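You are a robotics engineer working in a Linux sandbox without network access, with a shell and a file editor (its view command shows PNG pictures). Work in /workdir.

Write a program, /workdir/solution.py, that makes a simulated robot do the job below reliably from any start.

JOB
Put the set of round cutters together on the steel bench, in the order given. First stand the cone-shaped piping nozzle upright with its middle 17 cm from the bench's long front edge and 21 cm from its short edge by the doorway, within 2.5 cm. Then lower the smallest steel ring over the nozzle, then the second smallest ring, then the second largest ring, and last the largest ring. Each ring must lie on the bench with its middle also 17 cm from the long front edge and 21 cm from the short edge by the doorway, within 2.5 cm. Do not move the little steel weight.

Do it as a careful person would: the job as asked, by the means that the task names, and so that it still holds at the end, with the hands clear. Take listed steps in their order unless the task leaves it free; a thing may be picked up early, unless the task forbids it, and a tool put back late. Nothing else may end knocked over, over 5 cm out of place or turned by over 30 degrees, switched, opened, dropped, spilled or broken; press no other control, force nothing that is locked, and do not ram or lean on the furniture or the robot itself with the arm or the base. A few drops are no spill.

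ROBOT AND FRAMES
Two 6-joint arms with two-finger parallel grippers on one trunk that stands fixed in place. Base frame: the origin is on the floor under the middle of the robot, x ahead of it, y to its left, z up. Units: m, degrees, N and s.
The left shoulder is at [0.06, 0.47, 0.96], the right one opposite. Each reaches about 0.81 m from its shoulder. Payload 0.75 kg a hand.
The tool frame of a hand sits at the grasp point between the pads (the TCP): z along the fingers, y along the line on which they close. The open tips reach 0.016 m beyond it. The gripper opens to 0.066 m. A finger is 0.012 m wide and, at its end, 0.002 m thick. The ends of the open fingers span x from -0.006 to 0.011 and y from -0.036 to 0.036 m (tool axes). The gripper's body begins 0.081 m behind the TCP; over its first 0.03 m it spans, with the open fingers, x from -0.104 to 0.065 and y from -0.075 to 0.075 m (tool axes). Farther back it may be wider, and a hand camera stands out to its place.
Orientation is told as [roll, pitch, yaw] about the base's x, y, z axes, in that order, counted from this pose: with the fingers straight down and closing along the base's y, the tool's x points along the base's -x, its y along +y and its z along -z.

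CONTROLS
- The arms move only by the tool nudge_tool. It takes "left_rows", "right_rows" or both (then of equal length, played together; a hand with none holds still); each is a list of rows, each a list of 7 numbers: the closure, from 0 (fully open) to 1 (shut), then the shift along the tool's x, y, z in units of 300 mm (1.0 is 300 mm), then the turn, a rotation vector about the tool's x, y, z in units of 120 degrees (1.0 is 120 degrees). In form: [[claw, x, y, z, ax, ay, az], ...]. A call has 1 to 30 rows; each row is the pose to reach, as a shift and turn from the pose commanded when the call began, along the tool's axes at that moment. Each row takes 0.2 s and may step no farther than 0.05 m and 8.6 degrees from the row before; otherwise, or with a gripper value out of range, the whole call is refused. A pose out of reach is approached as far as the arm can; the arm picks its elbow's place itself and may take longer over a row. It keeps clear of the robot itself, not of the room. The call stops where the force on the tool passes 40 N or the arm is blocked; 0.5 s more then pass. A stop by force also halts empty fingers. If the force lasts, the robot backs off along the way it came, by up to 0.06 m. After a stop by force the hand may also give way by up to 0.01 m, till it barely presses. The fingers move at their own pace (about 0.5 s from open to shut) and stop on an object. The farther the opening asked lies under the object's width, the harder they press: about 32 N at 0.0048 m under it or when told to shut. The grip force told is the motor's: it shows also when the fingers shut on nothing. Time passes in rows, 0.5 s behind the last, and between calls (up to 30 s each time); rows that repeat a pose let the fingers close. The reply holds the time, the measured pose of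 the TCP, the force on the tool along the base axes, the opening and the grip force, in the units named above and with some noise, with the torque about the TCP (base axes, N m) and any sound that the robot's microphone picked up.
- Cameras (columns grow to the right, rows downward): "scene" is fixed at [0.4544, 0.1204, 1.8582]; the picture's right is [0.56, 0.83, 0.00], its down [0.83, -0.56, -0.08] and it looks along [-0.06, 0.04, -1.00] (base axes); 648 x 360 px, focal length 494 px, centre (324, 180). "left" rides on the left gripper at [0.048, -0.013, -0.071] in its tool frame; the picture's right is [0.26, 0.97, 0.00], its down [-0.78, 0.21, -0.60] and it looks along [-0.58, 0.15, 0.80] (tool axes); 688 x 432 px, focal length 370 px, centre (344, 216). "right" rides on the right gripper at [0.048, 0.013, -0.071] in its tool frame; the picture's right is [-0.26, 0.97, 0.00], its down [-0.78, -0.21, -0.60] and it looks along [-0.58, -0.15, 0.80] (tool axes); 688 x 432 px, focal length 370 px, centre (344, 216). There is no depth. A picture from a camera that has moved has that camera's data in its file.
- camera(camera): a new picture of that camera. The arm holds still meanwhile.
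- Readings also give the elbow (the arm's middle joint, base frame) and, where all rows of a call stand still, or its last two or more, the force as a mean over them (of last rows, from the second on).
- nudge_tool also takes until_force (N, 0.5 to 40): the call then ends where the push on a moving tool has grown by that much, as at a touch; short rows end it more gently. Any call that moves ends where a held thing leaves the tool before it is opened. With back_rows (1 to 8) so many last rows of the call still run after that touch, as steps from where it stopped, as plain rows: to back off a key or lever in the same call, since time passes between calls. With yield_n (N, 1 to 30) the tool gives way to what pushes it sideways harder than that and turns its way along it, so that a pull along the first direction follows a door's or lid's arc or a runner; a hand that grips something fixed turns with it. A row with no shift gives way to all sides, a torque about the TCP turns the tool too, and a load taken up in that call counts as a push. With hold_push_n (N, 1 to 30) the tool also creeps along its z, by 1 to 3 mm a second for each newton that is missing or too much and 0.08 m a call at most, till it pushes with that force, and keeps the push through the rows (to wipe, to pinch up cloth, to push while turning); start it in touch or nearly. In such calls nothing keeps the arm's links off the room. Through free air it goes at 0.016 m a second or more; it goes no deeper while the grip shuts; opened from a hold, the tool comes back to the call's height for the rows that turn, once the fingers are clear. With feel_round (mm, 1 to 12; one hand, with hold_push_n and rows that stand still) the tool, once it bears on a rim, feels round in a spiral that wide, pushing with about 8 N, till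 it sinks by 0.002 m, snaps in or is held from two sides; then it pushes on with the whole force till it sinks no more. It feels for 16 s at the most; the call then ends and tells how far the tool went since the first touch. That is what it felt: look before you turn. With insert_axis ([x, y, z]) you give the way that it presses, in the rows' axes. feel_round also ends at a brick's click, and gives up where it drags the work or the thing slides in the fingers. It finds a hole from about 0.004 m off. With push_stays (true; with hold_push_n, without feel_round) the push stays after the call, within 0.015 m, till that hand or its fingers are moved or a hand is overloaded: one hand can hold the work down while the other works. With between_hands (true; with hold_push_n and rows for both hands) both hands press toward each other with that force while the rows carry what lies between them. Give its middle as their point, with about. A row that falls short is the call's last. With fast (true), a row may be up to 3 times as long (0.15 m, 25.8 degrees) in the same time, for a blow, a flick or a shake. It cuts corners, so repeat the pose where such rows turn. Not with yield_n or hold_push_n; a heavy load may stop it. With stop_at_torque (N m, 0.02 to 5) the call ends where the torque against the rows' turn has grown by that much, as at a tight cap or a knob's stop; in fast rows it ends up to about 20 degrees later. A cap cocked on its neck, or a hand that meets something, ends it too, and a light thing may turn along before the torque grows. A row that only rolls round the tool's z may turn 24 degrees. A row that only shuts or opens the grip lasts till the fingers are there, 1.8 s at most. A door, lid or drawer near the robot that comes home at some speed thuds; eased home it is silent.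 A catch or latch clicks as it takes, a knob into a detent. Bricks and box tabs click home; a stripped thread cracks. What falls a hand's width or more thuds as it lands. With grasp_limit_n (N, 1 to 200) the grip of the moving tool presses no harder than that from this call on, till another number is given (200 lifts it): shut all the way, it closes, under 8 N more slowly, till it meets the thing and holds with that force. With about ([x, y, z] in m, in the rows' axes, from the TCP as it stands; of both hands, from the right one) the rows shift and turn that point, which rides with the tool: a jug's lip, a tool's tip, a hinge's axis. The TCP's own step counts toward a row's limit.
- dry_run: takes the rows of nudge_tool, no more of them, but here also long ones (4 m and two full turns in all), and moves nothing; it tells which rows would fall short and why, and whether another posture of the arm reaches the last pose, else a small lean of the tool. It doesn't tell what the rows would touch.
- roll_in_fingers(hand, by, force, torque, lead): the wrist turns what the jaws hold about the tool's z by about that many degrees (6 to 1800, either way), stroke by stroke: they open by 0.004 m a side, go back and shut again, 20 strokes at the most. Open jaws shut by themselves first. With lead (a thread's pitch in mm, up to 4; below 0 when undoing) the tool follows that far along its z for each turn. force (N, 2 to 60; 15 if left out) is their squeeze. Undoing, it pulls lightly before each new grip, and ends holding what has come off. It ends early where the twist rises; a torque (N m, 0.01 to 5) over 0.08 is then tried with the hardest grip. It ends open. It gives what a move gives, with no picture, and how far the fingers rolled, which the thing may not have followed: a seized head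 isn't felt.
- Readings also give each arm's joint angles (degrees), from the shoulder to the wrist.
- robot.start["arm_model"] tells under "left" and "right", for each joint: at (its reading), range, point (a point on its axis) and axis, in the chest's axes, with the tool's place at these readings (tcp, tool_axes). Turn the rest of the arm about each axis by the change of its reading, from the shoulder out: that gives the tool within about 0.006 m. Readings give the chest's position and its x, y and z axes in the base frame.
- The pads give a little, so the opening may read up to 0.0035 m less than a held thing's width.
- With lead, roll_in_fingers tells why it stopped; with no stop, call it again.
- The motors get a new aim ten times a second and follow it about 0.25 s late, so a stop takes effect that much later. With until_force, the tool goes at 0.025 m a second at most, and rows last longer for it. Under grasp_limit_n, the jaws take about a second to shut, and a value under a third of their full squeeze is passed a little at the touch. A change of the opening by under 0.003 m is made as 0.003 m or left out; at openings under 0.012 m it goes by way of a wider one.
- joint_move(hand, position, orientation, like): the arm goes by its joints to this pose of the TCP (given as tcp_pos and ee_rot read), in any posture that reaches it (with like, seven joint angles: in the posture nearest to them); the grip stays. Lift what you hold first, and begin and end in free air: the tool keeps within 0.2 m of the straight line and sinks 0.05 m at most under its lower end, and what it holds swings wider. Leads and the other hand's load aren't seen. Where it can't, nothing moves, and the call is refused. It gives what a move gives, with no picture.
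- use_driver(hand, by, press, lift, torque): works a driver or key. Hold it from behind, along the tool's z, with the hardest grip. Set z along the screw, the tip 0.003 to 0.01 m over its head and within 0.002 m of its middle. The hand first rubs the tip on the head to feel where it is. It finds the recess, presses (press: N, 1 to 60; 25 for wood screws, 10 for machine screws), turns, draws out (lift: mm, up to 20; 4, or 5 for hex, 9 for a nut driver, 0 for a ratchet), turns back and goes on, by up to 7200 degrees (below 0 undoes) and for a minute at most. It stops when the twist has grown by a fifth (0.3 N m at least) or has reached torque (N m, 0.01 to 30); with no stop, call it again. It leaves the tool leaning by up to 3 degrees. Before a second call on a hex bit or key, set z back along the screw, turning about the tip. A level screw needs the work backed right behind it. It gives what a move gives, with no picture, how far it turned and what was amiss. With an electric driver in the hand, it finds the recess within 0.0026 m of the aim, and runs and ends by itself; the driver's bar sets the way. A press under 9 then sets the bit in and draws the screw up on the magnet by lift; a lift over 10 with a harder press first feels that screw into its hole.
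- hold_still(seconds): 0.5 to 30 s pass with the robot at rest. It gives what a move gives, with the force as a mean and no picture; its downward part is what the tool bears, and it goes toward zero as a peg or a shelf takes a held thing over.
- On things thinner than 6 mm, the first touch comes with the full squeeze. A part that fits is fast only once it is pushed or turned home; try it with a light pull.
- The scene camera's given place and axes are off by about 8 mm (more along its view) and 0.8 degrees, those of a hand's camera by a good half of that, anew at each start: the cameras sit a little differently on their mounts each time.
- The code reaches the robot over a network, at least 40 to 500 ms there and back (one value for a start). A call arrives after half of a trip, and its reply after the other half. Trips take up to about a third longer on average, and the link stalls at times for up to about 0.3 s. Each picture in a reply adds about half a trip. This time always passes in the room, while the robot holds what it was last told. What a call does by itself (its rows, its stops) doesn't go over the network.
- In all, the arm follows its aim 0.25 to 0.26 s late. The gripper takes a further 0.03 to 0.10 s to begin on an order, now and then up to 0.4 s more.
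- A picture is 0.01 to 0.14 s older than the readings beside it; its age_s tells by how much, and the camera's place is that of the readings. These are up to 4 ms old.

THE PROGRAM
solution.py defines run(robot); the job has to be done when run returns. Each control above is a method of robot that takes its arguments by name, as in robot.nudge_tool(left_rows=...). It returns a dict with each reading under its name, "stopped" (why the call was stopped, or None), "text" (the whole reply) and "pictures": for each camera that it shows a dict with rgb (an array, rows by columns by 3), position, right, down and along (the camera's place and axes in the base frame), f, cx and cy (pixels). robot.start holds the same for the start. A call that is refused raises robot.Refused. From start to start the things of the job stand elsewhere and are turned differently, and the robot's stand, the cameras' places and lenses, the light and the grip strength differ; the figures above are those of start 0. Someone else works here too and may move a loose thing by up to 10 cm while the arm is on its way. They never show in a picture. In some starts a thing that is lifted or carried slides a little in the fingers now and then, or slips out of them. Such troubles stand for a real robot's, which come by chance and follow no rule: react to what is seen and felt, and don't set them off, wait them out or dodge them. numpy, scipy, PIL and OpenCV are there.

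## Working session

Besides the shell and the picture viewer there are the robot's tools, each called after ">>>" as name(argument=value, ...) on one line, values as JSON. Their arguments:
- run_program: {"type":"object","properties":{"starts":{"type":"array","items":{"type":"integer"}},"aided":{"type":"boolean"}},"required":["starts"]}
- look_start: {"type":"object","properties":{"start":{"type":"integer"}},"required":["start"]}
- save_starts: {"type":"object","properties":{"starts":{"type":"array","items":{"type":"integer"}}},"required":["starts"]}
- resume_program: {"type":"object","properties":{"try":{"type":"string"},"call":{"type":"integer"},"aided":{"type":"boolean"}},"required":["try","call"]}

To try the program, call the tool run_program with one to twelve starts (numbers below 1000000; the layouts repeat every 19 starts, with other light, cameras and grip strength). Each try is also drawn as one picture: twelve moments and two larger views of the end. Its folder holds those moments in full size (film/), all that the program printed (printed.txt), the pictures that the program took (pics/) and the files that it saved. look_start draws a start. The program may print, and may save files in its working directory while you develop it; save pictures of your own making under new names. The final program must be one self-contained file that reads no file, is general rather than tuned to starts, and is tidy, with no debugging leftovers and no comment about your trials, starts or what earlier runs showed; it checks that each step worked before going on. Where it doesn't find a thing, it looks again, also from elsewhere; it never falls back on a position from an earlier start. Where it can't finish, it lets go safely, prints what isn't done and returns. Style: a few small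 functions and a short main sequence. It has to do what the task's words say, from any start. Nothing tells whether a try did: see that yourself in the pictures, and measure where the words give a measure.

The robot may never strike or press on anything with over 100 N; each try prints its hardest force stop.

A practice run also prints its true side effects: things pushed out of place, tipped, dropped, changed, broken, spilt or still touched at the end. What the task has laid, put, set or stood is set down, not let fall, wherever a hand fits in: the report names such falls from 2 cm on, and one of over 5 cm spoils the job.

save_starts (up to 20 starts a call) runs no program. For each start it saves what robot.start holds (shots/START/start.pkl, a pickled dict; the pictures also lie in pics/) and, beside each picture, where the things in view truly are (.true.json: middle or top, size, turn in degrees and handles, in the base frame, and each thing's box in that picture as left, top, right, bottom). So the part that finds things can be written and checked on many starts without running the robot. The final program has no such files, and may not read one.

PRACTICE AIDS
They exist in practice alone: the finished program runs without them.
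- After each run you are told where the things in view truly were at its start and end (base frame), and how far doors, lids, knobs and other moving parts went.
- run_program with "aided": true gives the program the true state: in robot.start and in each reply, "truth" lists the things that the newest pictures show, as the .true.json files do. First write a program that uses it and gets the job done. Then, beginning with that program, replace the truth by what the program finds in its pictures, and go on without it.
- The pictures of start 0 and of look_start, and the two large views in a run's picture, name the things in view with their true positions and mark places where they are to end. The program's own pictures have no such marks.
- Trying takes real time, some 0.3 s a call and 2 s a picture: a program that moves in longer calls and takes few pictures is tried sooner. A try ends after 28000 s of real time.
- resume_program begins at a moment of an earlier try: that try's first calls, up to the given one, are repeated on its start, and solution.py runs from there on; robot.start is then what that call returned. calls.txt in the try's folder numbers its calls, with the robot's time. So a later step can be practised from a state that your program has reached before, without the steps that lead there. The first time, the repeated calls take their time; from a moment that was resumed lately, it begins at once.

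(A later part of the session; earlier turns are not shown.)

```bash
cd /workdir; ls; wc -l src/*; cat ts2.out | cut -c1-200 | tail -70
```

```text
exp
fing.py
fing2.py
fing3.py
kin.py
lib0.py
m1.py
m2.py
offs.py
park.py
pics
runs
shots
solution.py
src
start0
tr.py
truth.txt
ts.py
ts2.out
ts2.py
tv.py
util.py
   56 src/a_head.py
  220 src/b_vision.py
  151 src/c_arm.py
  154 src/d_scene.py
  581 total
0 g[3 0] ST	1 g[0 2] c[2.44, 2.06] ?ST?	2 g[ 0 -4] c[2.46, 2.11] S?T	3 g[ 0 -4] S???
4 g[1 4] ST	5 g[2 0] S?	6 g[ 0 -5] c[2.39, 2.07] S?	7 g[3 3] ST
8 g[2 1] ST?	9 g[1 0] c[2.25, 2.01] S?	10 g[2 2] S??	11 g[5 2] S?T?
12 g[-2  1] ST	13 g[ 1 -6] ST	14 g[5 1] S?	15 g[4 0] ST
16 g[-3 -6] c[2.17, 1.82] ST	17 g[ 3 -1] c[2.38, 2.1] ST	18 g[-3  0] ST?	19 g[3 0] S??T?
20 g[1 0] S??T	21 g[-2  2] c[2.11, 1.78] S?T	22 g[-1 -1] ST	23 4['44'] g[-2  0] c[2.44, 2.07] ST??
24 g[1 0] S?	25 g[ 0 -1] c[2.37, 2.07] S??	26 g[0 2] ST	27 g[ 1 -2] c[2.32, 1.94] ST?
28 g[0 0] S??	29 g[3 0] c[2.3, 1.92] S?	30 g[-2  0] S?T	31 g[8 1] c[2.27, 1.89] S?
32 g[ 2 -4] ST	33 4['44', '74', '64', '54'] g[-24 -46] c[2.1, 1.77] ??	34 g[ 5 -2] ST??	35 g[2 1] ST
36 g[4 3] S?T	37 g[-1 -1] c[2.35, 1.97] ST	38 g[-1  2] ST?	39 g[ 2 -1] ST?
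40 g[-3 -2] S?T	41 g[1 1] S??	42 g[2 3] c[2.33, 2.03] ST	43 g[4 0] S?
44 g[3 1] c[2.38, 2.09] S?	45 g[2 3] ST	46 g[-3 -4] ST	47 g[-1 -5] S??
48 g[4 4] S?	49 g[0 2] ST	50 g[7 4] ST?	51 g[-1  2] ST
52 g[0 1] c[2.36, 1.98] S??	53 g[-4 -3] ST	54 g[ 2 -3] c[2.17, 1.88] ST	55 g[ 5 -4] ST???
56 g[4 1] ST	57 g[ 0 -3] ST	58 g[ 2 -3] S?T?	59 g[8 2] ST?

real	5m16.828s
user	10m6.233s
sys	0m1.167s
```

```bash
cd /workdir; cat src/a_head.py src/b_vision.py
```

```text
"""Stand the piping nozzle at its place on the steel bench and nest the four rings over it."""
import cv2
import numpy as np
from scipy import ndimage
from scipy.optimize import linear_sum_assignment
from scipy.spatial.transform import Rotation

BENCH_Z = 0.90
FROM_FRONT, FROM_SIDE = 0.17, 0.21
CELL = 0.002
UP = np.array([0.0, 0.0, 1.0])
TOOL_DOWN = np.diag([-1.0, 1.0, -1.0])


def turn(vector):
    return Rotation.from_rotvec(vector).as_matrix()


def turn_between(start, end):
    return Rotation.from_matrix(end @ start.T).as_rotvec()


def unit(vectors):
    return vectors / (np.linalg.norm(vectors, axis=-1, keepdims=True) + 1e-12)


def apart(a, b):
    """Level distance between two places."""
    return float(np.linalg.norm(a[:2] - b[:2]))


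class Pose:
    """A place and three axes (the matrix's columns)."""

    def __init__(self, place, axes=None):
        self.place = np.array(place, float)
        self.axes = np.eye(3) if axes is None else axes

    def __matmul__(self, other):
        return Pose(self.carry(other.place), self.axes @ other.axes)

    def inverse(self):
        return Pose(-self.axes.T @ self.place, self.axes.T)

    def carry(self, points):
        return self.place + np.asarray(points) @ self.axes.T

    def local(self, points):
        return (points - self.place) @ self.axes

    def moved(self, shift, spin=(0, 0, 0)):
        return Pose(self.place + shift, turn(spin) @ self.axes)

    def gap_to(self, other):
        return np.r_[other.place - self.place, turn_between(self.axes, other.axes)]


# ---------------------------------------------------------------- shapes

class Shape:
    """A round thing, given as (radius, height) from its foot up, in mm."""

    def __init__(self, name, profile, wall=0.0, facets=0):
        self.name, self.wall, self.facets = name, wall / 1000, facets
        self.radii, self.levels = np.array(profile, float).T / 1000
        self.radius, self.height = self.radii.max(), self.levels[-1]

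    def outside(self, points):
        """How far points lie outside the flank."""
        flank = np.interp(points[..., 2], self.levels, self.radii)
        return np.hypot(points[..., 0], points[..., 1]) - flank

    def hides(self, points, eye, own=False):
        """Which points the wall hides from the eye."""
        depth = np.linspace(np.maximum(points[:, 2], 0), self.height, 16).T - points[:, 2:]
        rays = (eye - points) / np.maximum(eye[2] - points[:, 2:], 1e-3)
        gaps = self.outside(points[:, None] + depth[..., None] * rays[:, None])
        enters, passes = (-0.1 * self.radii[-1] - 0.001, 0) if own else (0.001, -0.0025)
        through = (gaps[:, -1] < passes) & (own | (gaps[:, 0] < passes))
        return (gaps.min(1) < enters) & ~through & (points[:, 2] < self.height - 0.001)

    def outline(self, eye):
        """Points on the edges seen from the eye, their directions and half widths."""
        sides = self.facets or 48
        angles = np.arange(sides) * 2 * np.pi / sides
        corners = np.c_[np.cos(angles), np.sin(angles), np.zeros(sides)]
        loops = [corners * r + UP * z for r, z in zip(self.radii, self.levels)]
        loops[-1] -= corners * self.wall / 2
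        parts = []
        for loop in loops:
            count = max(1, round(np.linalg.norm(loop[1] - loop[0]) / 0.004))
            parts.append(segments(loop, np.roll(loop, -1, 0), count, self.wall / 2 * (loop is loops[-1])))
        for low, high in zip(loops, loops[1:]):
            facing = (np.cross(np.roll(low, -1, 0) - low, high - low) * (eye - low)).sum(1) > 0
            before = np.roll(facing, 1)
            drawn = facing | before if self.facets else facing != before
            count = max(1, round(np.linalg.norm(high[0] - low[0]) / 0.004))
            parts.append(segments(low[drawn], high[drawn], count))
        edges = np.vstack(parts)
        return edges[~self.hides(edges[:, :3], eye, own=True)]


def segments(starts, ends, count, half_width=0.0):
    """Rows of (point, direction, half width) along straight edges."""
    shares = (np.arange(count) + 0.5) / count
    points = (starts[:, None] + shares[:, None] * (ends - starts)[:, None]).reshape(-1, 3)
    return np.c_[points, np.repeat(unit(ends - starts), count, 0), np.full(len(points), half_width)]


class Fingers:
    """The outline of both fingers in the tool's axes."""
    TIP, HEEL, PALM, BACK_TIP, BACK = np.array(
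        [[8.7, 0, 16], [-0.9, 0, 16], [-13.7, 3.4, -20], [8.7, 2.7, 16], [16.25, 17.7, -20]]) / 1000
    SOLID = np.array([[8.7, 0, 16], [-0.9, 0, 16], [8.7, 2.7, 16], [-24, 7, -48], [-24, 27, -48],
                      [20, 7, -36], [20, 24, -36], [32, 7, -42], [32, 27, -42]]) / 1000

    def __init__(self, opening):
        self.opening = opening

    def both(self, points):
        return [(points + [0, self.opening / 2, 0]) * [1, side, 1] for side in (1, -1)]

    def outline(self, eye):
        parts = []
        for tip, heel, palm, back_tip, back in self.both(
                np.array([self.TIP, self.HEEL, self.PALM, self.BACK_TIP, self.BACK])):
            parts += [segments(tip[None], heel[None], 6),
                      segments(np.array([heel, back_tip]), np.array([palm, back]), 14)]
        return np.vstack(parts)


NOZZLE = Shape('nozzle', [(12, 0), (12, 5), (4, 42)], wall=1.0, facets=8)
RINGS = [Shape(f'{size} mm ring', [(size / 2 - 0.2, 0), (size / 2 - 0.2, 30)], wall=1.2) for size in (44, 54, 64, 74)]
WEIGHT = Shape('weight', [(10, 0), (10, 17), (7, 27)])
BOWL = Shape('bowl', [(45, 0), (78, 38), (85, 76)], wall=2.0)
LEVEL = np.array([0.005, 0.005, 1e-4, 1e-4, 1e-4, 0.03])


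# ---------------------------------------------------------------- seeing

class View:
    """A picture with its camera, its edges and what hides parts of it."""
    BINS = 12

    def __init__(self, picture, shift=0.0):
        axes = np.array([picture[key] for key in ('right', 'down', 'along')], float).T
        self.camera = Pose(picture['position'] + shift, Rotation.from_matrix(axes).as_matrix())
        self.focal, self.centre = picture['f'], np.array([picture['cx'], picture['cy']]) - 0.5
        self.rgb = picture['rgb']
        grey = np.sqrt(picture['rgb'].astype(np.float32).mean(2) + 4)
        detail = cv2.GaussianBlur(grey, (0, 0), 0.7) - cv2.GaussianBlur(grey, (0, 0), 3)
        slope = np.dstack([cv2.Sobel(detail, -1, 1, 0), cv2.Sobel(detail, -1, 0, 1)])
        self.slope = slope / (5 * np.percentile(np.linalg.norm(slope, axis=2), 30) + 0.1)
        self.clear = np.ones(grey.shape, np.uint8)
        self.screens, self.spread = [], {}

    def pixels(self, points):
        seen = self.camera.local(points)
        return self.centre + self.focal * seen[..., :2] / np.maximum(seen[..., 2:], 1e-3)

    def block(self, points, margin):
        """Leave out the part of the picture that a convex body covers."""
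        hull = cv2.convexHull(np.clip(self.pixels(points), -5000, 5000).astype(np.int32))
        cv2.fillConvexPoly(self.clear, hull, 0)
        cv2.polylines(self.clear, [hull], True, 0, 2 * margin)

    def sample(self, image, pixels):
        return cv2.remap(image, pixels.astype(np.float32), None, cv2.INTER_LINEAR)

    def edges_near(self, reach):
        """Per edge direction, how strong an edge lies within so many pixels."""
        if reach not in self.spread:
            power = (self.slope ** 2).sum(2)
            maps = []
            for angle in np.arange(self.BINS) * np.pi / self.BINS:
                along = (self.slope @ np.float32([np.cos(angle), np.sin(angle)])) ** 2 / (power + 1e-6)
                strength = cv2.GaussianBlur(along ** 4 * power / (power + 1), (0, 0), 1.0)
                disc = cv2.getStructuringElement(cv2.MORPH_ELLIPSE, (2 * reach + 1,) * 2)
                maps.append(np.where(self.clear, cv2.GaussianBlur(cv2.dilate(strength, disc), (0, 0), 0.3 + reach / 2), 0.3))
            self.spread[reach] = np.pad(np.float32(maps), ((0, 0), (1, 1), (1, 1)), constant_values=0.3)
        return self.spread[reach]

    def trace(self, shape, pose):
        """A shape's edges at a pose: points, pixels, normals, half widths, and which are in sight."""
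        edges = shape.outline(pose.local(self.camera.place))
        points, ways = pose.carry(edges[:, :3]), edges[:, 3:6] @ pose.axes.T
        pixels = self.pixels(points)
        normals = unit(self.pixels(points + 1e-4 * ways) - pixels)[:, ::-1] * [1, -1]
        across = np.cross(ways, pose.axes[:, 2]) * edges[:, 6:]
        widths = np.abs(((self.pixels(points + across) - pixels) * normals).sum(1))
        widths = np.where(edges[:, 6] > 0, np.hypot(widths, 1.0), 0)
        visible = self.sample(self.clear, pixels[None])[0] > 0
        visible &= (np.abs(pixels - self.centre) < self.centre - 3).all(1)
        for other, at in self.screens:
            visible &= ~other.hides(at.local(points), at.local(self.camera.place))
        return points, pixels, normals, widths, visible

    def nearest_edges(self, pixels, normals, widths, reach):
        """For each point, the offset along its normal to the best edge, and that edge's worth."""
        steps = np.arange(-reach, reach + 0.01, 0.25)
        strength = worth = 0
        for side in (-1, 1):
            spots = pixels[:, None] + (steps + side * widths[:, None])[..., None] * normals[:, None]
            slope = self.sample(self.slope, spots)
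            along = (slope * normals[:, None]).sum(2) ** 2
            power = (slope ** 2).sum(2) + 1e-9
            strength = strength + (along / power) ** 2 * along ** 0.25
            worth = worth + (along / power) ** 2 * along / (along + 1) / 2
        best = (strength * (1 - 0.35 * (steps / reach) ** 2)).argmax(1)
        return steps[best], worth[np.arange(len(best)), best]


class Sighting:
    """Where a shape was found, the share of it in sight, and how well edges bear it out."""

    def __init__(self, pose, share=0.0, support=0.0, strain=0.0):
        self.pose, self.share, self.support = pose, share, support
        self.score = (support - 0.3) * np.sqrt(share) - 0.004 * strain


def refine(view, shape, pose, guess, doubt, reaches):
    """Pull a shape's outline onto the picture's edges, held to a guess within its doubt."""
    for reach in reaches:
        points, pixels, normals, widths, visible = view.trace(shape, pose)
        if visible.sum() < 12:
            return Sighting(pose)
        offsets, worth = view.nearest_edges(pixels, normals, widths, reach)
        moves = [np.tile(axis, (len(points), 1)) for axis in np.eye(3)]
        moves += [np.cross(axis, points - pose.place) for axis in np.eye(3)]
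        rates = np.array([((view.pixels(points + 1e-5 * move) - pixels) * normals).sum(1) / 1e-5 for move in moves]).T
        step = np.zeros(6)
        for _ in range(4):
            weights = visible * worth / (1 + ((offsets - rates @ step) / (0.3 * reach)) ** 2) / (0.5 + 0.2 * reach) ** 2
            step = np.linalg.solve(rates.T @ (rates * weights[:, None]) + np.diag(doubt ** -2.0),
                                   rates.T @ (weights * offsets) + pose.gap_to(guess) / doubt ** 2)
        pose = pose.moved(step[:3], step[3:])
    support = (worth * np.exp(-(offsets - rates @ step) ** 2 / 2))[visible].mean()
    return Sighting(pose, visible.mean(), support, ((pose.gap_to(guess) / doubt) ** 2).sum())


def rough_scores(view, shape, guess, changes, reach):
    """How well edges fit the shape for each change (shift, turn) of the guess."""
    points, _, normals, _, visible = view.trace(shape, guess)
    for other, at in view.screens:
        keep = ~other.hides(at.local(points), at.local(view.camera.place))
        points, normals = points[keep], normals[keep]
    every = len(points) // 70 + 1
    arms, normals = points[::every] - guess.place, normals[::every]
    if not len(arms):
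        return np.zeros(len(changes))
    bins = np.round(np.arctan2(normals[:, 1], normals[:, 0]) / np.pi * view.BINS).astype(int) % view.BINS
    maps = view.edges_near(reach)
    pixels = view.pixels(guess.place + changes[:, None, :3] + arms @ turn(changes[:, 3:]).transpose(0, 2, 1))
    columns, rows = np.clip(pixels + 1.5, 0, [maps.shape[2] - 1, maps.shape[1] - 1]).astype(int).transpose(2, 0, 1)
    return maps[bins, rows, columns].mean(1)


def find(view, shape, guess, doubt, tries=8):
    """The best sighting of a shape near a guess; doubt is (x, y, z in m, three turns in degrees)."""
    doubt = np.array(doubt) * [1, 1, 1, *np.radians([1, 1, 1])]
    chance = np.random.default_rng(0)
    scale = np.linalg.norm(guess.place - view.camera.place) / view.focal
    changes = chance.normal(size=(int(np.clip(8 * doubt[0] * doubt[1] / scale ** 2, 1500, 20000)), 6)) * doubt * 1.2
    for reach, keep in ((4, 150), (4, 60), (2, 40)):
        scores = rough_scores(view, shape, guess, changes, reach) - 0.002 * ((changes / doubt) ** 2).sum(1)
        best = changes[np.argsort(-scores)[:keep]]
        jitter = np.minimum(doubt / 2, reach * np.array([scale, scale, 1.5 * scale, 0.007, 0.007, 0.05]))
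        changes = np.vstack([best, np.repeat(best, 20, 0) + chance.normal(size=(20 * keep, 6)) * jitter])
    starts = [np.zeros(6)]
    for change in best:
        if len(starts) < tries and all(np.linalg.norm((change - other)[:3]) > 6 * scale for other in starts):
            starts.append(change)
    sightings = [refine(view, shape, guess.moved(start[:3], start[3:]), guess, doubt, (6, 4, 3, 2, 2)) for start in starts]
    best = max(sightings, key=lambda sighting: sighting.score)
    return refine(view, shape, best.pose, guess, doubt, (3, 2, 2, 1.5, 1.5))
```

```bash
cd /workdir; cat src/c_arm.py
```

```text
# ---------------------------------------------------------------- the arms

def box(xs, ys, zs):
    return np.array([[x, y, z] for x in xs for y in ys for z in zs]) / 1000


def upright(yaw, tilt):
    """Tool axes with the fingers leaning outward by tilt toward the heading yaw (degrees)."""
    return Rotation.from_euler('xyz', [0, -tilt, yaw], degrees=True).as_matrix() @ TOOL_DOWN


class Arm:
    """One arm: its model, its readings, and moves that allow for its soft joints."""
    UPPER, FORE, HAND, SPAN = 0.306, 0.300, 0.200, 0.066
    BODY = [box((-22, 22), (-76, 76), (-96, -72)), box((40, 62), (-26, 26), (-92, -71)),
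            box((-113, -20), (-24, 24), (-135, -92)), box((-35, 40), (-40, 40), (-200, -96))]
    # Degrees that a joint rests beyond its command: at no reach, and more per metre of reach.
    SAG = np.array([[0, 0.15, 0.5, 0, -0.05, 0], [0, 2.3, 0, 0, 0, 0]])
    PLAY = np.array([[0.2, 0.0, 0.55, 0.2, 0.3, 0.2], [0, 2.1, 0, 0, 0, 0]])

    def __init__(self, robot, side):
        self.robot, self.side, self.reading = robot, side, robot.start
        model = robot.start['arm_model'][side]
        chest = Pose(robot.start['chest position'], np.array(robot.start['chest axes']).T)
        self.used = [index for index, axis in enumerate(model['axis']) if any(axis)]
        self.zero = np.array(model['at'])[self.used]
        self.axes = unit(np.array(model['axis'])[self.used] @ chest.axes.T)
        self.pivots = chest.carry(np.array(model['point'])[self.used])
        self.home = chest @ Pose(model['tcp'], Rotation.from_matrix(np.array(model['tool_axes']).T).as_matrix())
        self.shoulder = self.pivots[1]
        self.learnt = {1: np.zeros(6), -1: np.zeros(6)}
        self.ways, self.claw, self.aim = np.ones(6, int), 0.0, None
        self.lens_shift = np.zeros(3)

    def read(self, name):
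        return np.array(self.reading[f'{self.side}_{name}'], float)

    @property
    def tool(self):
        return Pose(self.read('tcp_pos'), Rotation.from_euler('xyz', self.read('ee_rot'), degrees=True).as_matrix() @ TOOL_DOWN)

    @property
    def joints(self):
        return self.solve(self.tool, self.read('joint angles')[self.used])

    def chain(self, joints):
        """The tool's pose at these joint angles, the joints' places, and the tool's motion per degree of each."""
        link, places, axes = Pose(np.zeros(3)), [], []
        for angle, axis, pivot in zip(np.radians(joints - self.zero), self.axes, self.pivots):
            places.append(link.carry(pivot))
            axes.append(link.axes @ axis)
            spin = turn(axis * angle)
            link = link @ Pose(pivot - spin @ pivot, spin)
        tool = link @ self.home
        return tool, np.array(places), np.radians(np.c_[np.cross(axes, tool.place - places), axes].T)

    def solve(self, pose, joints):
        """Joint angles for a pose, near the given ones."""
        for _ in range(25):
            tool, _, rates = self.chain(joints)
            step = np.linalg.solve(rates.T @ rates + 1e-9 * np.eye(6), rates.T @ tool.gap_to(pose))
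            joints = joints + step / max(1, np.abs(step).max() / 12)
            if np.abs(step).max() < 1e-3:
                break
        return joints

    def ease(self, pose):
        """How far within the arm's stretch and its wrist's bend a pose lies; below 0 it is out of reach."""
        wrist = pose.place - self.HAND * pose.axes[:, 2] - self.shoulder
        far = np.linalg.norm(wrist)
        droop = np.arccos(min(1, (far ** 2 + self.FORE ** 2 - self.UPPER ** 2) / (2 * far * self.FORE)))
        forearm = turn(droop * unit(np.cross(UP, wrist))) @ wrist / far
        bend = np.degrees(np.arccos(forearm @ pose.axes[:, 2]))
        return min((0.595 - far) / 0.05, (far - 0.2) / 0.05, (118 - bend) / 15, (bend - 15) / 15)

    def heading(self, place):
        return np.degrees(np.arctan2(*(place - self.shoulder)[1::-1]))

    def lag(self, pose, ways):
        """Degrees that each joint rests beyond its command when it has come each way."""
        reach = np.array([1, apart(pose.place, self.shoulder)])
        return reach @ self.SAG - ways * (reach @ self.PLAY) + np.where(ways > 0, self.learnt[1], self.learnt[-1])

    def jump(self, pose):
        """Go by the joints to a pose in free air."""
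        angles = Rotation.from_matrix(pose.axes @ TOOL_DOWN).as_euler('xyz', degrees=True)
        self.reading = self.robot.joint_move(hand=self.side, position=pose.place.tolist(), orientation=angles.tolist())
        self.aim = self.tool if self.reading['stopped'] else pose

    def send(self, aims, **options):
        """Command a row for each pose; tells whether they all ran."""
        rows = [[self.claw, *(self.aim.local(aim.place) / 0.3).tolist(),
                 *(np.degrees(turn_between(self.aim.axes, aim.axes) @ self.aim.axes) / 120).tolist()] for aim in aims]
        self.reading = self.robot.nudge_tool(**{f'{self.side}_rows': rows}, **options)
        self.aim = self.tool if self.reading['stopped'] else aims[-1]
        return not self.reading['stopped']

    def move(self, *poses, pace=0.03, learn=True, **options):
        """Go straight from pose to pose, leading each joint by its lag; tells whether nothing stopped it."""
        here, joints = self.tool, self.joints
        orders = self.solve(self.aim, joints)
        aims, driven = [self.aim], np.zeros(6, bool)
        for pose in poses:
            for step in between(here, pose, pace):
                wanted = self.solve(step, joints)
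                driven = np.abs(wanted - joints) > 0.03
                self.ways = np.where(driven, np.sign(wanted - joints), self.ways).astype(int)
                orders = np.where(driven, wanted - self.lag(step, self.ways), orders)
                joints = np.where(driven, wanted, joints)
                aims += between(aims[-1], self.chain(orders)[0], 0.048)
            here = pose
        aims = aims[1:] + aims[-1:]
        if not all(self.send(aims[first:first + 30], **options) for first in range(0, len(aims), 30)):
            return False
        for way, learnt in self.learnt.items():
            learnt += learn * driven * (self.ways == way) * np.clip(self.joints - joints, -0.5, 0.5) * 0.7
        return True

    def grip(self, opening, **options):
        """Open or shut the fingers on the spot; tells the opening that they came to."""
        self.claw = float(np.clip(1 - opening / self.SPAN, 0, 1))
        self.send([self.aim] * 4, **options)
        return float(self.read('opening'))

    def links(self):
        """Convex bodies that cover the arm."""
        _, places, _ = self.chain(self.joints)
        cube = box((-45, 45), (-45, 45), (-45, 45))
        limbs = [np.vstack([cube + places[a], cube + places[b]]) for a, b in ((0, 2), (2, 4))]
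        return limbs + [self.tool.carry(part) for part in self.BODY + Fingers(self.read('opening')).both(Fingers.SOLID)]

    def calibrate(self, picture):
        """Find how the hand's camera sits, from the open fingers in its picture."""
        seen = find(View(picture), Fingers(self.SPAN), self.tool, [0.004, 0.004, 0.005, 0.01, 0.01, 0.01])
        self.lens_shift = -self.tool.local(seen.pose.place)

    def look(self):
        """A new picture from the hand, with the fingers left out."""
        view = View(self.robot.camera(camera=self.side)['pictures'][self.side], self.tool.axes @ self.lens_shift)
        for finger in Fingers(self.read('opening')).both(Fingers.SOLID):
            view.block(self.tool.carry(finger), 4)
        return view


def between(start, end, pace):
    """Poses from start to end, at most pace and a few degrees apart."""
    gap = start.gap_to(end)
    count = int(np.ceil(max(np.linalg.norm(gap[:3]) / pace, np.linalg.norm(gap[3:]) / (2.8 * pace), 1e-6)))
    return [start.moved(gap[:3] * share, gap[3:] * share) for share in np.arange(1, count + 1) / count]
```

```bash
cd /workdir; cat src/d_scene.py; cat exp/grasp.py; cat util.py ts.py ts2.py
```

```text
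# ---------------------------------------------------------------- the bench from above

def bench_grid(frame, xs, ys):
    return frame.carry(np.dstack([*np.meshgrid(xs, ys, indexing='ij'), np.zeros((len(xs), len(ys)))]))


def peaks(scores, size, count):
    """The cells of the highest local maxima."""
    cells = np.argwhere(scores == ndimage.maximum_filter(scores, size, mode='wrap'))
    return [tuple(cell) for cell in cells[np.argsort(-scores[tuple(cells.T)])[:count]]]


def pattern_of(shape, lean):
    """How a shape shows from above, leaning so many cells per metre of height, as layers and a window."""
    cells = np.dstack(np.mgrid[-32:33, -32:33]) @ [1, 1j] + 1e-6
    slices = [(cells - lean * (level - 0.015), (np.interp(level, shape.levels, shape.radii) - shape.wall / 2) / CELL)
              for level in np.linspace(0, shape.height, 9)]
    gaps = np.array([abs(offsets) - radius for offsets, radius in slices])
    ways = np.array([(offsets / abs(offsets)) ** 2 for offsets, _ in slices])
    outside, inside = gaps.min(0), 1 / (1 + np.exp(gaps.min(0)))
    if shape in RINGS:
        edges = np.exp(-gaps[-1] ** 2 / 3) * ways[-1] + 0.6 * np.exp(-gaps[0] ** 2 / 3) * ways[0]
        wall, window = (outside < 0) & (gaps.max(0) > 0), outside < 5
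        shine, shade = (0.5 - gaps[-1] ** 2 / 1.5) * np.exp(-gaps[-1] ** 2 / 1.5), -0.2 * (wall + inside)
    else:
        edges = 0.6 * np.exp(-outside ** 2 / 3) * np.take_along_axis(ways, gaps.argmin(0)[None], 0)[0]
        wall, window = 2 * inside, outside < 8
        shine, shade = 0 * inside, -0.15 / (1 + np.exp(outside / 2 - 1)) + (0.3 if shape is WEIGHT else -0.1) * inside
    layers = [edges.real, edges.imag, np.maximum(abs(edges), 0.4 * wall) / 2, shine, shade]
    return np.float32(np.dstack(layers) * window[..., None]), np.float32(window)


class Overhead:
    """The scene picture laid flat, as layers: edge directions, edge strength, bright lines and shade."""

    def __init__(self, view):
        self.view, self.grid = view, bench_grid(Pose([0.086, -0.664, BENCH_Z]), np.arange(464) * CELL, np.arange(764) * CELL)
        pixels = view.pixels(self.grid + 0.015 * UP).astype(np.float32)
        grey = np.log(np.float32(view.rgb).mean(2) + 8)
        grey = cv2.remap(grey, pixels, None, cv2.INTER_CUBIC, borderMode=cv2.BORDER_REPLICATE)
        self.seen = view.sample(view.clear, pixels) > 0
        by_x, by_y = np.gradient(cv2.GaussianBlur(grey, (0, 0), 0.6))
        (xx, xy), yy = np.gradient(by_x), np.gradient(by_y, axis=1)
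        edges = (by_x + 1j * by_y) ** 2 + (xx - yy + 2j * xy) * (xx + yy)
        noise = 30 * np.percentile(abs(edges)[self.seen], 30) + 1e-6
        edges /= abs(edges) + noise
        shade = cv2.GaussianBlur(grey, (0, 0), 1) - (cv2.medianBlur(np.uint8(45 * grey), 61) + 0.5) / 45
        layers = [edges.real, edges.imag, abs(edges) / 2, -np.tanh((xx + yy) / np.sqrt(noise)) / 2, 0.4 * np.tanh(10 * shade)]
        self.layers = np.float32(np.dstack(layers) * self.seen[..., None])

    def likeness(self, shape):
        """How much each place looks like the shape standing there."""
        scores = np.zeros(self.seen.shape)
        for row, column in 50 * np.argwhere(self.seen[32:-32, 32:-32].reshape(8, 50, 14, 50).any((1, 3))):
            ray = self.grid[row + 57, column + 57] - self.view.camera.place
            pattern, window = pattern_of(shape, -ray[:2] @ [1, 1j] / ray[2] / CELL)
            tile = self.layers[row:row + 114, column:column + 114]
            match = sum(cv2.matchTemplate(tile[..., k], pattern[..., k], cv2.TM_CCORR) for k in range(5))
            power = cv2.matchTemplate((tile ** 2).sum(2), window, cv2.TM_CCORR)
            whole = (pattern ** 2).sum(2)
            shown = cv2.matchTemplate(np.float32(self.seen[row:row + 114, column:column + 114]), whole, cv2.TM_CCORR)
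            scores[row + 32:row + 82, column + 32:column + 82] = match / np.sqrt((power + 3) * (0.7 * shown + 0.3 * whole.sum()))
        return scores

    def keep(self, cells):
        """Leave out all but these cells."""
        self.seen &= cells
        self.layers *= self.seen[..., None]

    def leave_out(self, shape, place):
        ray = place - self.view.camera.place
        for level in (-0.015, shape.height - 0.015):
            self.keep(np.linalg.norm(self.grid - place + level * (ray / ray[2] - UP), axis=2) > shape.radius + 0.004)

    def clutter(self, spread):
        return cv2.GaussianBlur(2 * self.layers[..., 2], (0, 0), spread / CELL)

    def rings(self, rings):
        """The places of those of the rings that are seen, each on a spot of its own, the surest first."""
        scores = np.array([self.likeness(ring) * self.seen for ring in rings])
        spots = [np.s_[row - 6:row + 7, column - 6:column + 7] for row, column in peaks(scores.max(0), 35, 6)]
        table = np.array([[score[spot].max(initial=0) for spot in spots] for score in scores])
        pairs = sorted(zip(*linear_sum_assignment(table, maximize=True)), key=lambda pair: -table[pair])
        return {rings[k]: self.grid[spots[at]][peaks(scores[k][spots[at]], 1, 1)[0]] for k, at in pairs if table[k, at] > 0.36}

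    def small_things(self):
        """The places of small lone things, the most like the nozzle first."""
        nozzle, weight = self.likeness(NOZZLE), self.likeness(WEIGHT)
        scores = (np.maximum(nozzle, weight) - np.maximum(self.clutter(0.035) - 0.2, 0)) * self.seen
        cells = [cell for cell in peaks(scores, 21, 5) if scores[cell] > 0.38]
        DEBUG['small'] = [(self.grid[cell], scores[cell], nozzle[cell], weight[cell]) for cell in cells]
        return [self.grid[cell] for cell in sorted(cells, key=lambda cell: 0.5 * weight[cell] - nozzle[cell] - scores[cell] / 2)]

    def free_places(self):
        room = ndimage.distance_transform_edt(self.seen & (self.clutter(0.004) < 0.3)) * CELL
        return self.grid[::10, ::10][room[::10, ::10] > 0.04]


def level_slopes(view, grid):
    """The slopes of brightness and of tint along a grid's two directions, and what of the grid is in sight."""
    pixels = view.pixels(grid)
    colours = np.log(view.sample(np.float32(view.rgb), pixels) + 8)
    seen = cv2.erode(view.sample(view.clear, pixels), np.ones((5, 5))) > 0
    slopes = []
    for layer, blur in ((colours.mean(2), 0.6), (colours[..., 0] - colours[..., 2], 1.0)):
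        by_x, by_y = np.gradient(cv2.GaussianBlur(layer, (0, 0), blur))
        size = np.hypot(by_x, by_y)
        slopes.append(seen * (by_x + 1j * by_y) / np.hypot(size, 4 * np.percentile(size[seen], 30) + 0.01))
    return np.complex64(np.dstack(slopes)), np.float32(seen)


def first_lines(slopes, seen):
    """For a line from each cell along its row: how surely it is a long edge with no other close inside it."""
    def along(cells):
        return cv2.blur(cells, (130, 1), anchor=(0, 0), borderType=cv2.BORDER_CONSTANT)
    strength = np.abs(cv2.blur(slopes, (15, 1))).max(2)
    crest = strength >= cv2.dilate(strength, np.ones((3, 1)))
    edge = cv2.dilate(np.clip(4 * strength - 1, 0, 1) * crest, np.ones((3, 1)))
    support = along(edge * seen) / (along(seen) + 0.1)
    sure = np.clip((support - 0.35) / 0.3, 0, 1)
    return sure - np.roll(cv2.dilate(sure, np.ones((50, 1)), anchor=(0, 0)), -4, 0) + support


def corner_at(view, places, yaw):
    """The best corner whose short edge runs at this yaw: near the robot, and with these places on it."""
    frame, steps = Pose(np.median(places, axis=0), turn(UP * np.radians(yaw))), np.arange(-0.45, 0.35, 0.0025)
    grid = bench_grid(frame, steps, steps)
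    slopes, seen = level_slopes(view, grid)
    front, side = first_lines(slopes.real, seen), first_lines(slopes.imag.swapaxes(0, 1), seen.T).T
    lines = 0.7 * np.minimum(front, side) + 0.15 * (front + side)
    held = sum(np.outer(steps < x, steps < y) for x, y, _ in frame.local(places))
    scores = lines + 0.2 * held - np.hypot(grid[..., 0], grid[..., 1])
    cell = np.unravel_index(scores.argmax(), scores.shape)
    return scores[cell] * (lines[cell] > 1), yaw, Pose(grid[cell], frame.axes)


def find_corner(view, places):
    """The bench's near corner, with x along the short edge and y along the front edge, or None."""
    choices = [corner_at(view, places, yaw) for yaw in np.arange(-134, 45, 2)]
    _, yaw, _ = max(choices)
    score, _, corner = max(corner_at(view, places, yaw + change) for change in np.arange(-2, 2.1, 0.5))
    DEBUG['corner'] = [round(float(score), 2), max([round(float(c[0]), 2) for c in choices if abs(c[1] - yaw) > 9])]
    return corner if score > 0 else None


def find_bowl(view, corner):
    """The place of the mixing bowl, or None."""
    guesses = bench_grid(corner, [0.2, 0.45], [0.2, 0.45]).reshape(-1, 3)
    seen = max((find(view, BOWL, Pose(guess), [0.08, 0.08, 0.001, 0.01, 0.01, 0.01], 3) for guess in guesses),
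               key=lambda sighting: sighting.score)
    DEBUG['bowl'] = seen
    return seen.pose.place if seen.score > 0.1 else None

DEBUG={}
import pickle
PICS=[]
def snap(A,tag):
    v=A.look(); PICS.append(dict(tag=tag,rgb=v.rgb,camera=(v.camera.place,v.camera.axes),f=v.focal,centre=v.centre,tool=(A.tool.place,A.tool.axes),opening=float(A.read('opening')),truth=A.reading.get('truth'),side=A.side)); return v
def err(A,p,tag):
    g=p.gap_to(A.tool); h=np.radians(A.heading(p.place)); R=turn(UP*h)
    print(tag,'err',(g[:3]@R*1000).round(1),np.degrees(g[3:]@R).round(1),'F',A.read('wrist_force'),A.reading['stopped'] or '')
def settle(A,p,tag,n=2):
    for i in range(n): A.move(p,pace=.02); err(A,p,tag)
def tr(A,shp):
    for o in A.reading['truth']:
        if ('nozzle' in o['name']) if shp is NOZZLE else (o['name']=='pastry ring' and abs(o['size'][0]-2*shp.radius)<.003): return o
def run(robot):
    arms={s:Arm(robot,s) for s in('left','right')}; T0=robot.start['truth']
    for side,sg in(('left',1),('right',-1)):
        A=arms[side]; A.calibrate(robot.start['pictures'][side]); p=np.array([.24,.45*sg,1.09]); A.jump(Pose(p,upright(A.heading(p),0)))
    A=arms['left']
    for shp in (NOZZLE,RINGS[1],RINGS[3],RINGS[2]):
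        o=[o for o in T0 if (('nozzle' in o['name']) if shp is NOZZLE else (o['name']=='pastry ring' and abs(o['size'][0]-2*shp.radius)<.003))][0]
        P=Pose([*o['centre'][:2],.9]); tilt=15 if shp is not NOZZLE else 10; ax=upright(A.heading(P.place),tilt)
        pinch=shp.radius>.03; side=-1 if shp is RINGS[3] else 1
        off=ax[:,1]*(-side*(shp.radius-.0006) if pinch else 0)
        tipz=.022 if pinch else .017
        def grasp(P,up=0): 
            lean=turn(np.cross(UP,P.axes[:,2])); a=lean@ax
            return Pose(P.place+lean@(off+UP*(tipz+up))-a@[.004,0,.016],a)
        A.grip(.03 if pinch else .066 if shp is not NOZZLE else .04)
        A.move(grasp(P,.11),grasp(P,.07)); err(A,grasp(P,.07),shp.name+' hover')
        S=find(snap(A,'hover'),shp,P,[.015,.015,.008,3,3,20 if shp.facets else .01]); print('seen',S.support,S.share,(P.gap_to(S.pose)*[1e3,1e3,1e3,57,57,57]).round(1)); P=S.pose
        settle(A,grasp(P,.03),'near')
        S=find(snap(A,'near'),shp,P,[.003,.003,.003,1.5,1.5,20 if shp.facets else .01]); print('seen',S.support,S.share,(P.gap_to(S.pose)*[1e3,1e3,1e3,57,57,57]).round(1)); P=S.pose
        settle(A,grasp(P),'at')
        print('opening',A.grip(0),A.read('grasp_force')); held=A.tool.inverse()@P; err(A,grasp(P),'shut')
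        snap(A,'shut')
        settle(A,grasp(P,.04),'lift'); print('opening',A.read('opening'),tr(A,shp))
        G=A.tool@held; S=find(snap(A,'held'),shp,G,[.003,.003,.003,3,3,20 if shp.facets else .01]); print('held',S.support,S.share,((G.gap_to(S.pose).reshape(2,3)@A.tool.axes).ravel()*[1e3,1e3,1e3,57,57,57]).round(1))
        for up in (.01,.004,0,-.003,-.006): A.move(grasp(P,up),pace=.01,learn=up>0); err(A,grasp(P,up),'down %g'%up)
        A.grip(.03 if pinch else .066 if shp is not NOZZLE else .04); err(A,grasp(P),'open')
        A.move(grasp(P,.09)); print(tr(A,shp),A.learnt)
    pickle.dump(PICS,open('data.pkl','wb'))
import json,pickle,numpy as np,cv2
from PIL import Image
def load(path):
    d=json.load(open(path+'.json')); d={k:(np.array(v) if isinstance(v,list) else v) for k,v in d.items()}
    d['rgb']=np.array(Image.open(path+'.png').convert('RGB')); return d
def start(s): return pickle.load(open(f'shots/{s}/start.pkl','rb'))
def truth(s):
    T={}
    for c in ['left','right','scene']:
        for o in json.load(open(f'shots/{s}/pics/000_{c}.true.json'))['things']:
            n=o['name']
            if n=='pastry ring': n='r%d'%round(o['size'][0]*1000)
            T[n]=o
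    return T
def proj(p,X):
    d=np.asarray(X)-p['position']; z=d@p['along']
    return np.stack([p['cx']+p['f']*(d@p['right'])/z,p['cy']+p['f']*(d@p['down'])/z],-1)
def back(p,uv,z):
    uv=np.asarray(uv,float); r=p['along']+((uv[...,0:1]-p['cx'])*p['right']+(uv[...,1:2]-p['cy'])*p['down'])/p['f']
    return p['position']+r*((z-p['position'][2])/r[...,2:3])
def save(path,im,s=1):
    if s!=1: im=cv2.resize(im,None,fx=s,fy=s,interpolation=cv2.INTER_CUBIC)
    Image.fromarray(im).save(path)
def top(p,x0,x1,y0,y1,z,res):
    xs=np.arange(x1,x0,-res); ys=np.arange(y1,y0,-res)
    X=np.stack(np.meshgrid(xs,ys,indexing='ij')+(np.full((len(xs),len(ys)),z),),-1)
    uv=(proj(p,X)-0.5).astype(np.float32)
    return cv2.remap(p['rgb'],uv[...,0],uv[...,1],cv2.INTER_CUBIC)
def corner_of(b):
    a=np.radians(b['yaw']); ex=np.array([np.cos(a),np.sin(a)]); ey=np.array([-ex[1],ex[0]])
    c=np.array(b['top'][:2])-.4*ex-.77*ey; return c,ey,ex
CORN={0:(.212,.141,-45),1:(.212,.141,-45),2:(.25,.1,-90),3:(.177,.176,-45),4:(.25,.1,-90),5:(.318,-.106,-45),6:(.3,.15,-90),7:(.177,.106,-45),8:(.212,.141,-45),9:(.2,-.05,-90),10:(.248,.106,-45),11:(.283,.071,-45),12:(.212,.141,-45),13:(.2,-.1,-90),14:(.3,.15,-90),15:(.3,.05,0),16:(.283,.141,-45),17:(.248,.106,-45),18:(.283,.141,-45)}
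def layout(s):
    T={}
    for k in range(s%19,60,19): T.update(truth(k))
    x,y,a=CORN[s%19]; a=np.radians(a); ex=np.array([np.cos(a),np.sin(a),0]); ey=np.array([-ex[1],ex[0],0]); c=np.array([x,y,.9])
    return T,c,ex,ey
import sys,time,pickle,glob
from util import *
DEBUG={}
exec(''.join(open(f).read() for f in sorted(glob.glob('src/[a-d]_*.py'))))
class Rb: pass
def scene_view(s):
    rb=Rb(); rb.start=start(s); v=View(rb.start['pictures']['scene'])
    for h in('left','right'):
        for b in Arm(rb,h).links(): v.block(b,2)
    return v
def draw(view,items,s=2):
    im=cv2.resize(view.rgb,None,fx=s,fy=s,interpolation=cv2.INTER_CUBIC)
    im=np.where(cv2.resize(view.clear,None,fx=s,fy=s,interpolation=0)[...,None]>0,im,im//2+np.array([0,0,70],np.uint8))
    for shape,pose in items:
        pts,px,n,w,vis=view.trace(shape,pose)
        for p,v in zip(px,vis): cv2.circle(im,tuple(int(x) for x in (p+.5)*s),1 if s>1 else 0,(0,255,0) if v else (255,0,0),-1)
    return im
if __name__=='__main__':
    ims=[]
    for L in range(19):
      for s in range(L,60,19):
        t=time.time(); v=scene_view(s); c=find_corner(v)
        print(s,c and (c.place[:2].round(3),np.degrees(np.arctan2(c.axes[1,0],c.axes[0,0])).round(1),round(float(DEBUG['corner']),2)),round(time.time()-t,1),flush=True)
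        if s<12: ims.append(draw(v,[(Corner(),c)] if c else [],1))
    save('pics/a.png',np.vstack([np.hstack(ims[i:i+3]) for i in range(0,12,3)]))
from ts import *
import os
from multiprocessing import Pool
def sv(s):
    f=f'runs/009_start{s}/data.pkl'
    rb=Rb(); rb.start=pickle.load(open(f,'rb')) if os.path.exists(f) else start(s); v=View(rb.start['pictures']['scene'])
    for h in('left','right'):
        for b in Arm(rb,h).links(): v.block(b,2)
    return v
def one(s):
    DEBUG.clear(); t=time.time(); v=sv(s); T,c,ex,ey=layout(s); O=Overhead(v)
    R=O.rings(RINGS); C=find_corner(v,np.array(list(R.values()))); o=f"{s}"
    if C is None: return o+' no corner %s'%DEBUG['corner']
    O.keep((C.local(O.grid)[...,:2]>.008).all(2)); R=O.rings(RINGS)
    E={r.name[:2]:(R[r][:2]-T['r'+r.name[:2]]['centre'][:2]) for r in R}; off=np.median(list(E.values()),axis=0)
    bad=[k for k in E if np.linalg.norm(E[k]-off)>.006]
    if bad or len(R)<4: o+=f" {len(R)}{bad}"
    g=C.carry([.17,.21,0])[:2]-off-(c+.17*ex+.21*ey)[:2]; o+=f" g{(np.array([g@ex[:2],g@ey[:2]])*1000).round().astype(int)}"
    if DEBUG['corner'][0]-DEBUG['corner'][1]<.4: o+=f" c{DEBUG['corner']}"
    for r,p in R.items(): O.leave_out(r,p)
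    def nm(p):
        for k in('star piping nozzle','test weight'):
            if k in T and apart(p[:2]-off,np.array(T[k]['centre']))<.015: return k[0].upper()
        return '?'
    o+=' '+''.join(nm(p) for p in O.small_things())
    return o
    find_bowl(v,C); b=DEBUG['bowl']; o+=' bowl %s %.2f %.1f'%((C.local(b.pose.place)[:2]*100).round().astype(int),b.score,b.share)
    return o
if __name__=='__main__':
    cv2.setNumThreads(1)
    with Pool(2) as p:
        for o in p.imap(one,[int(a) for a in sys.argv[1:]] or range(60)): print(o,flush=True)
```

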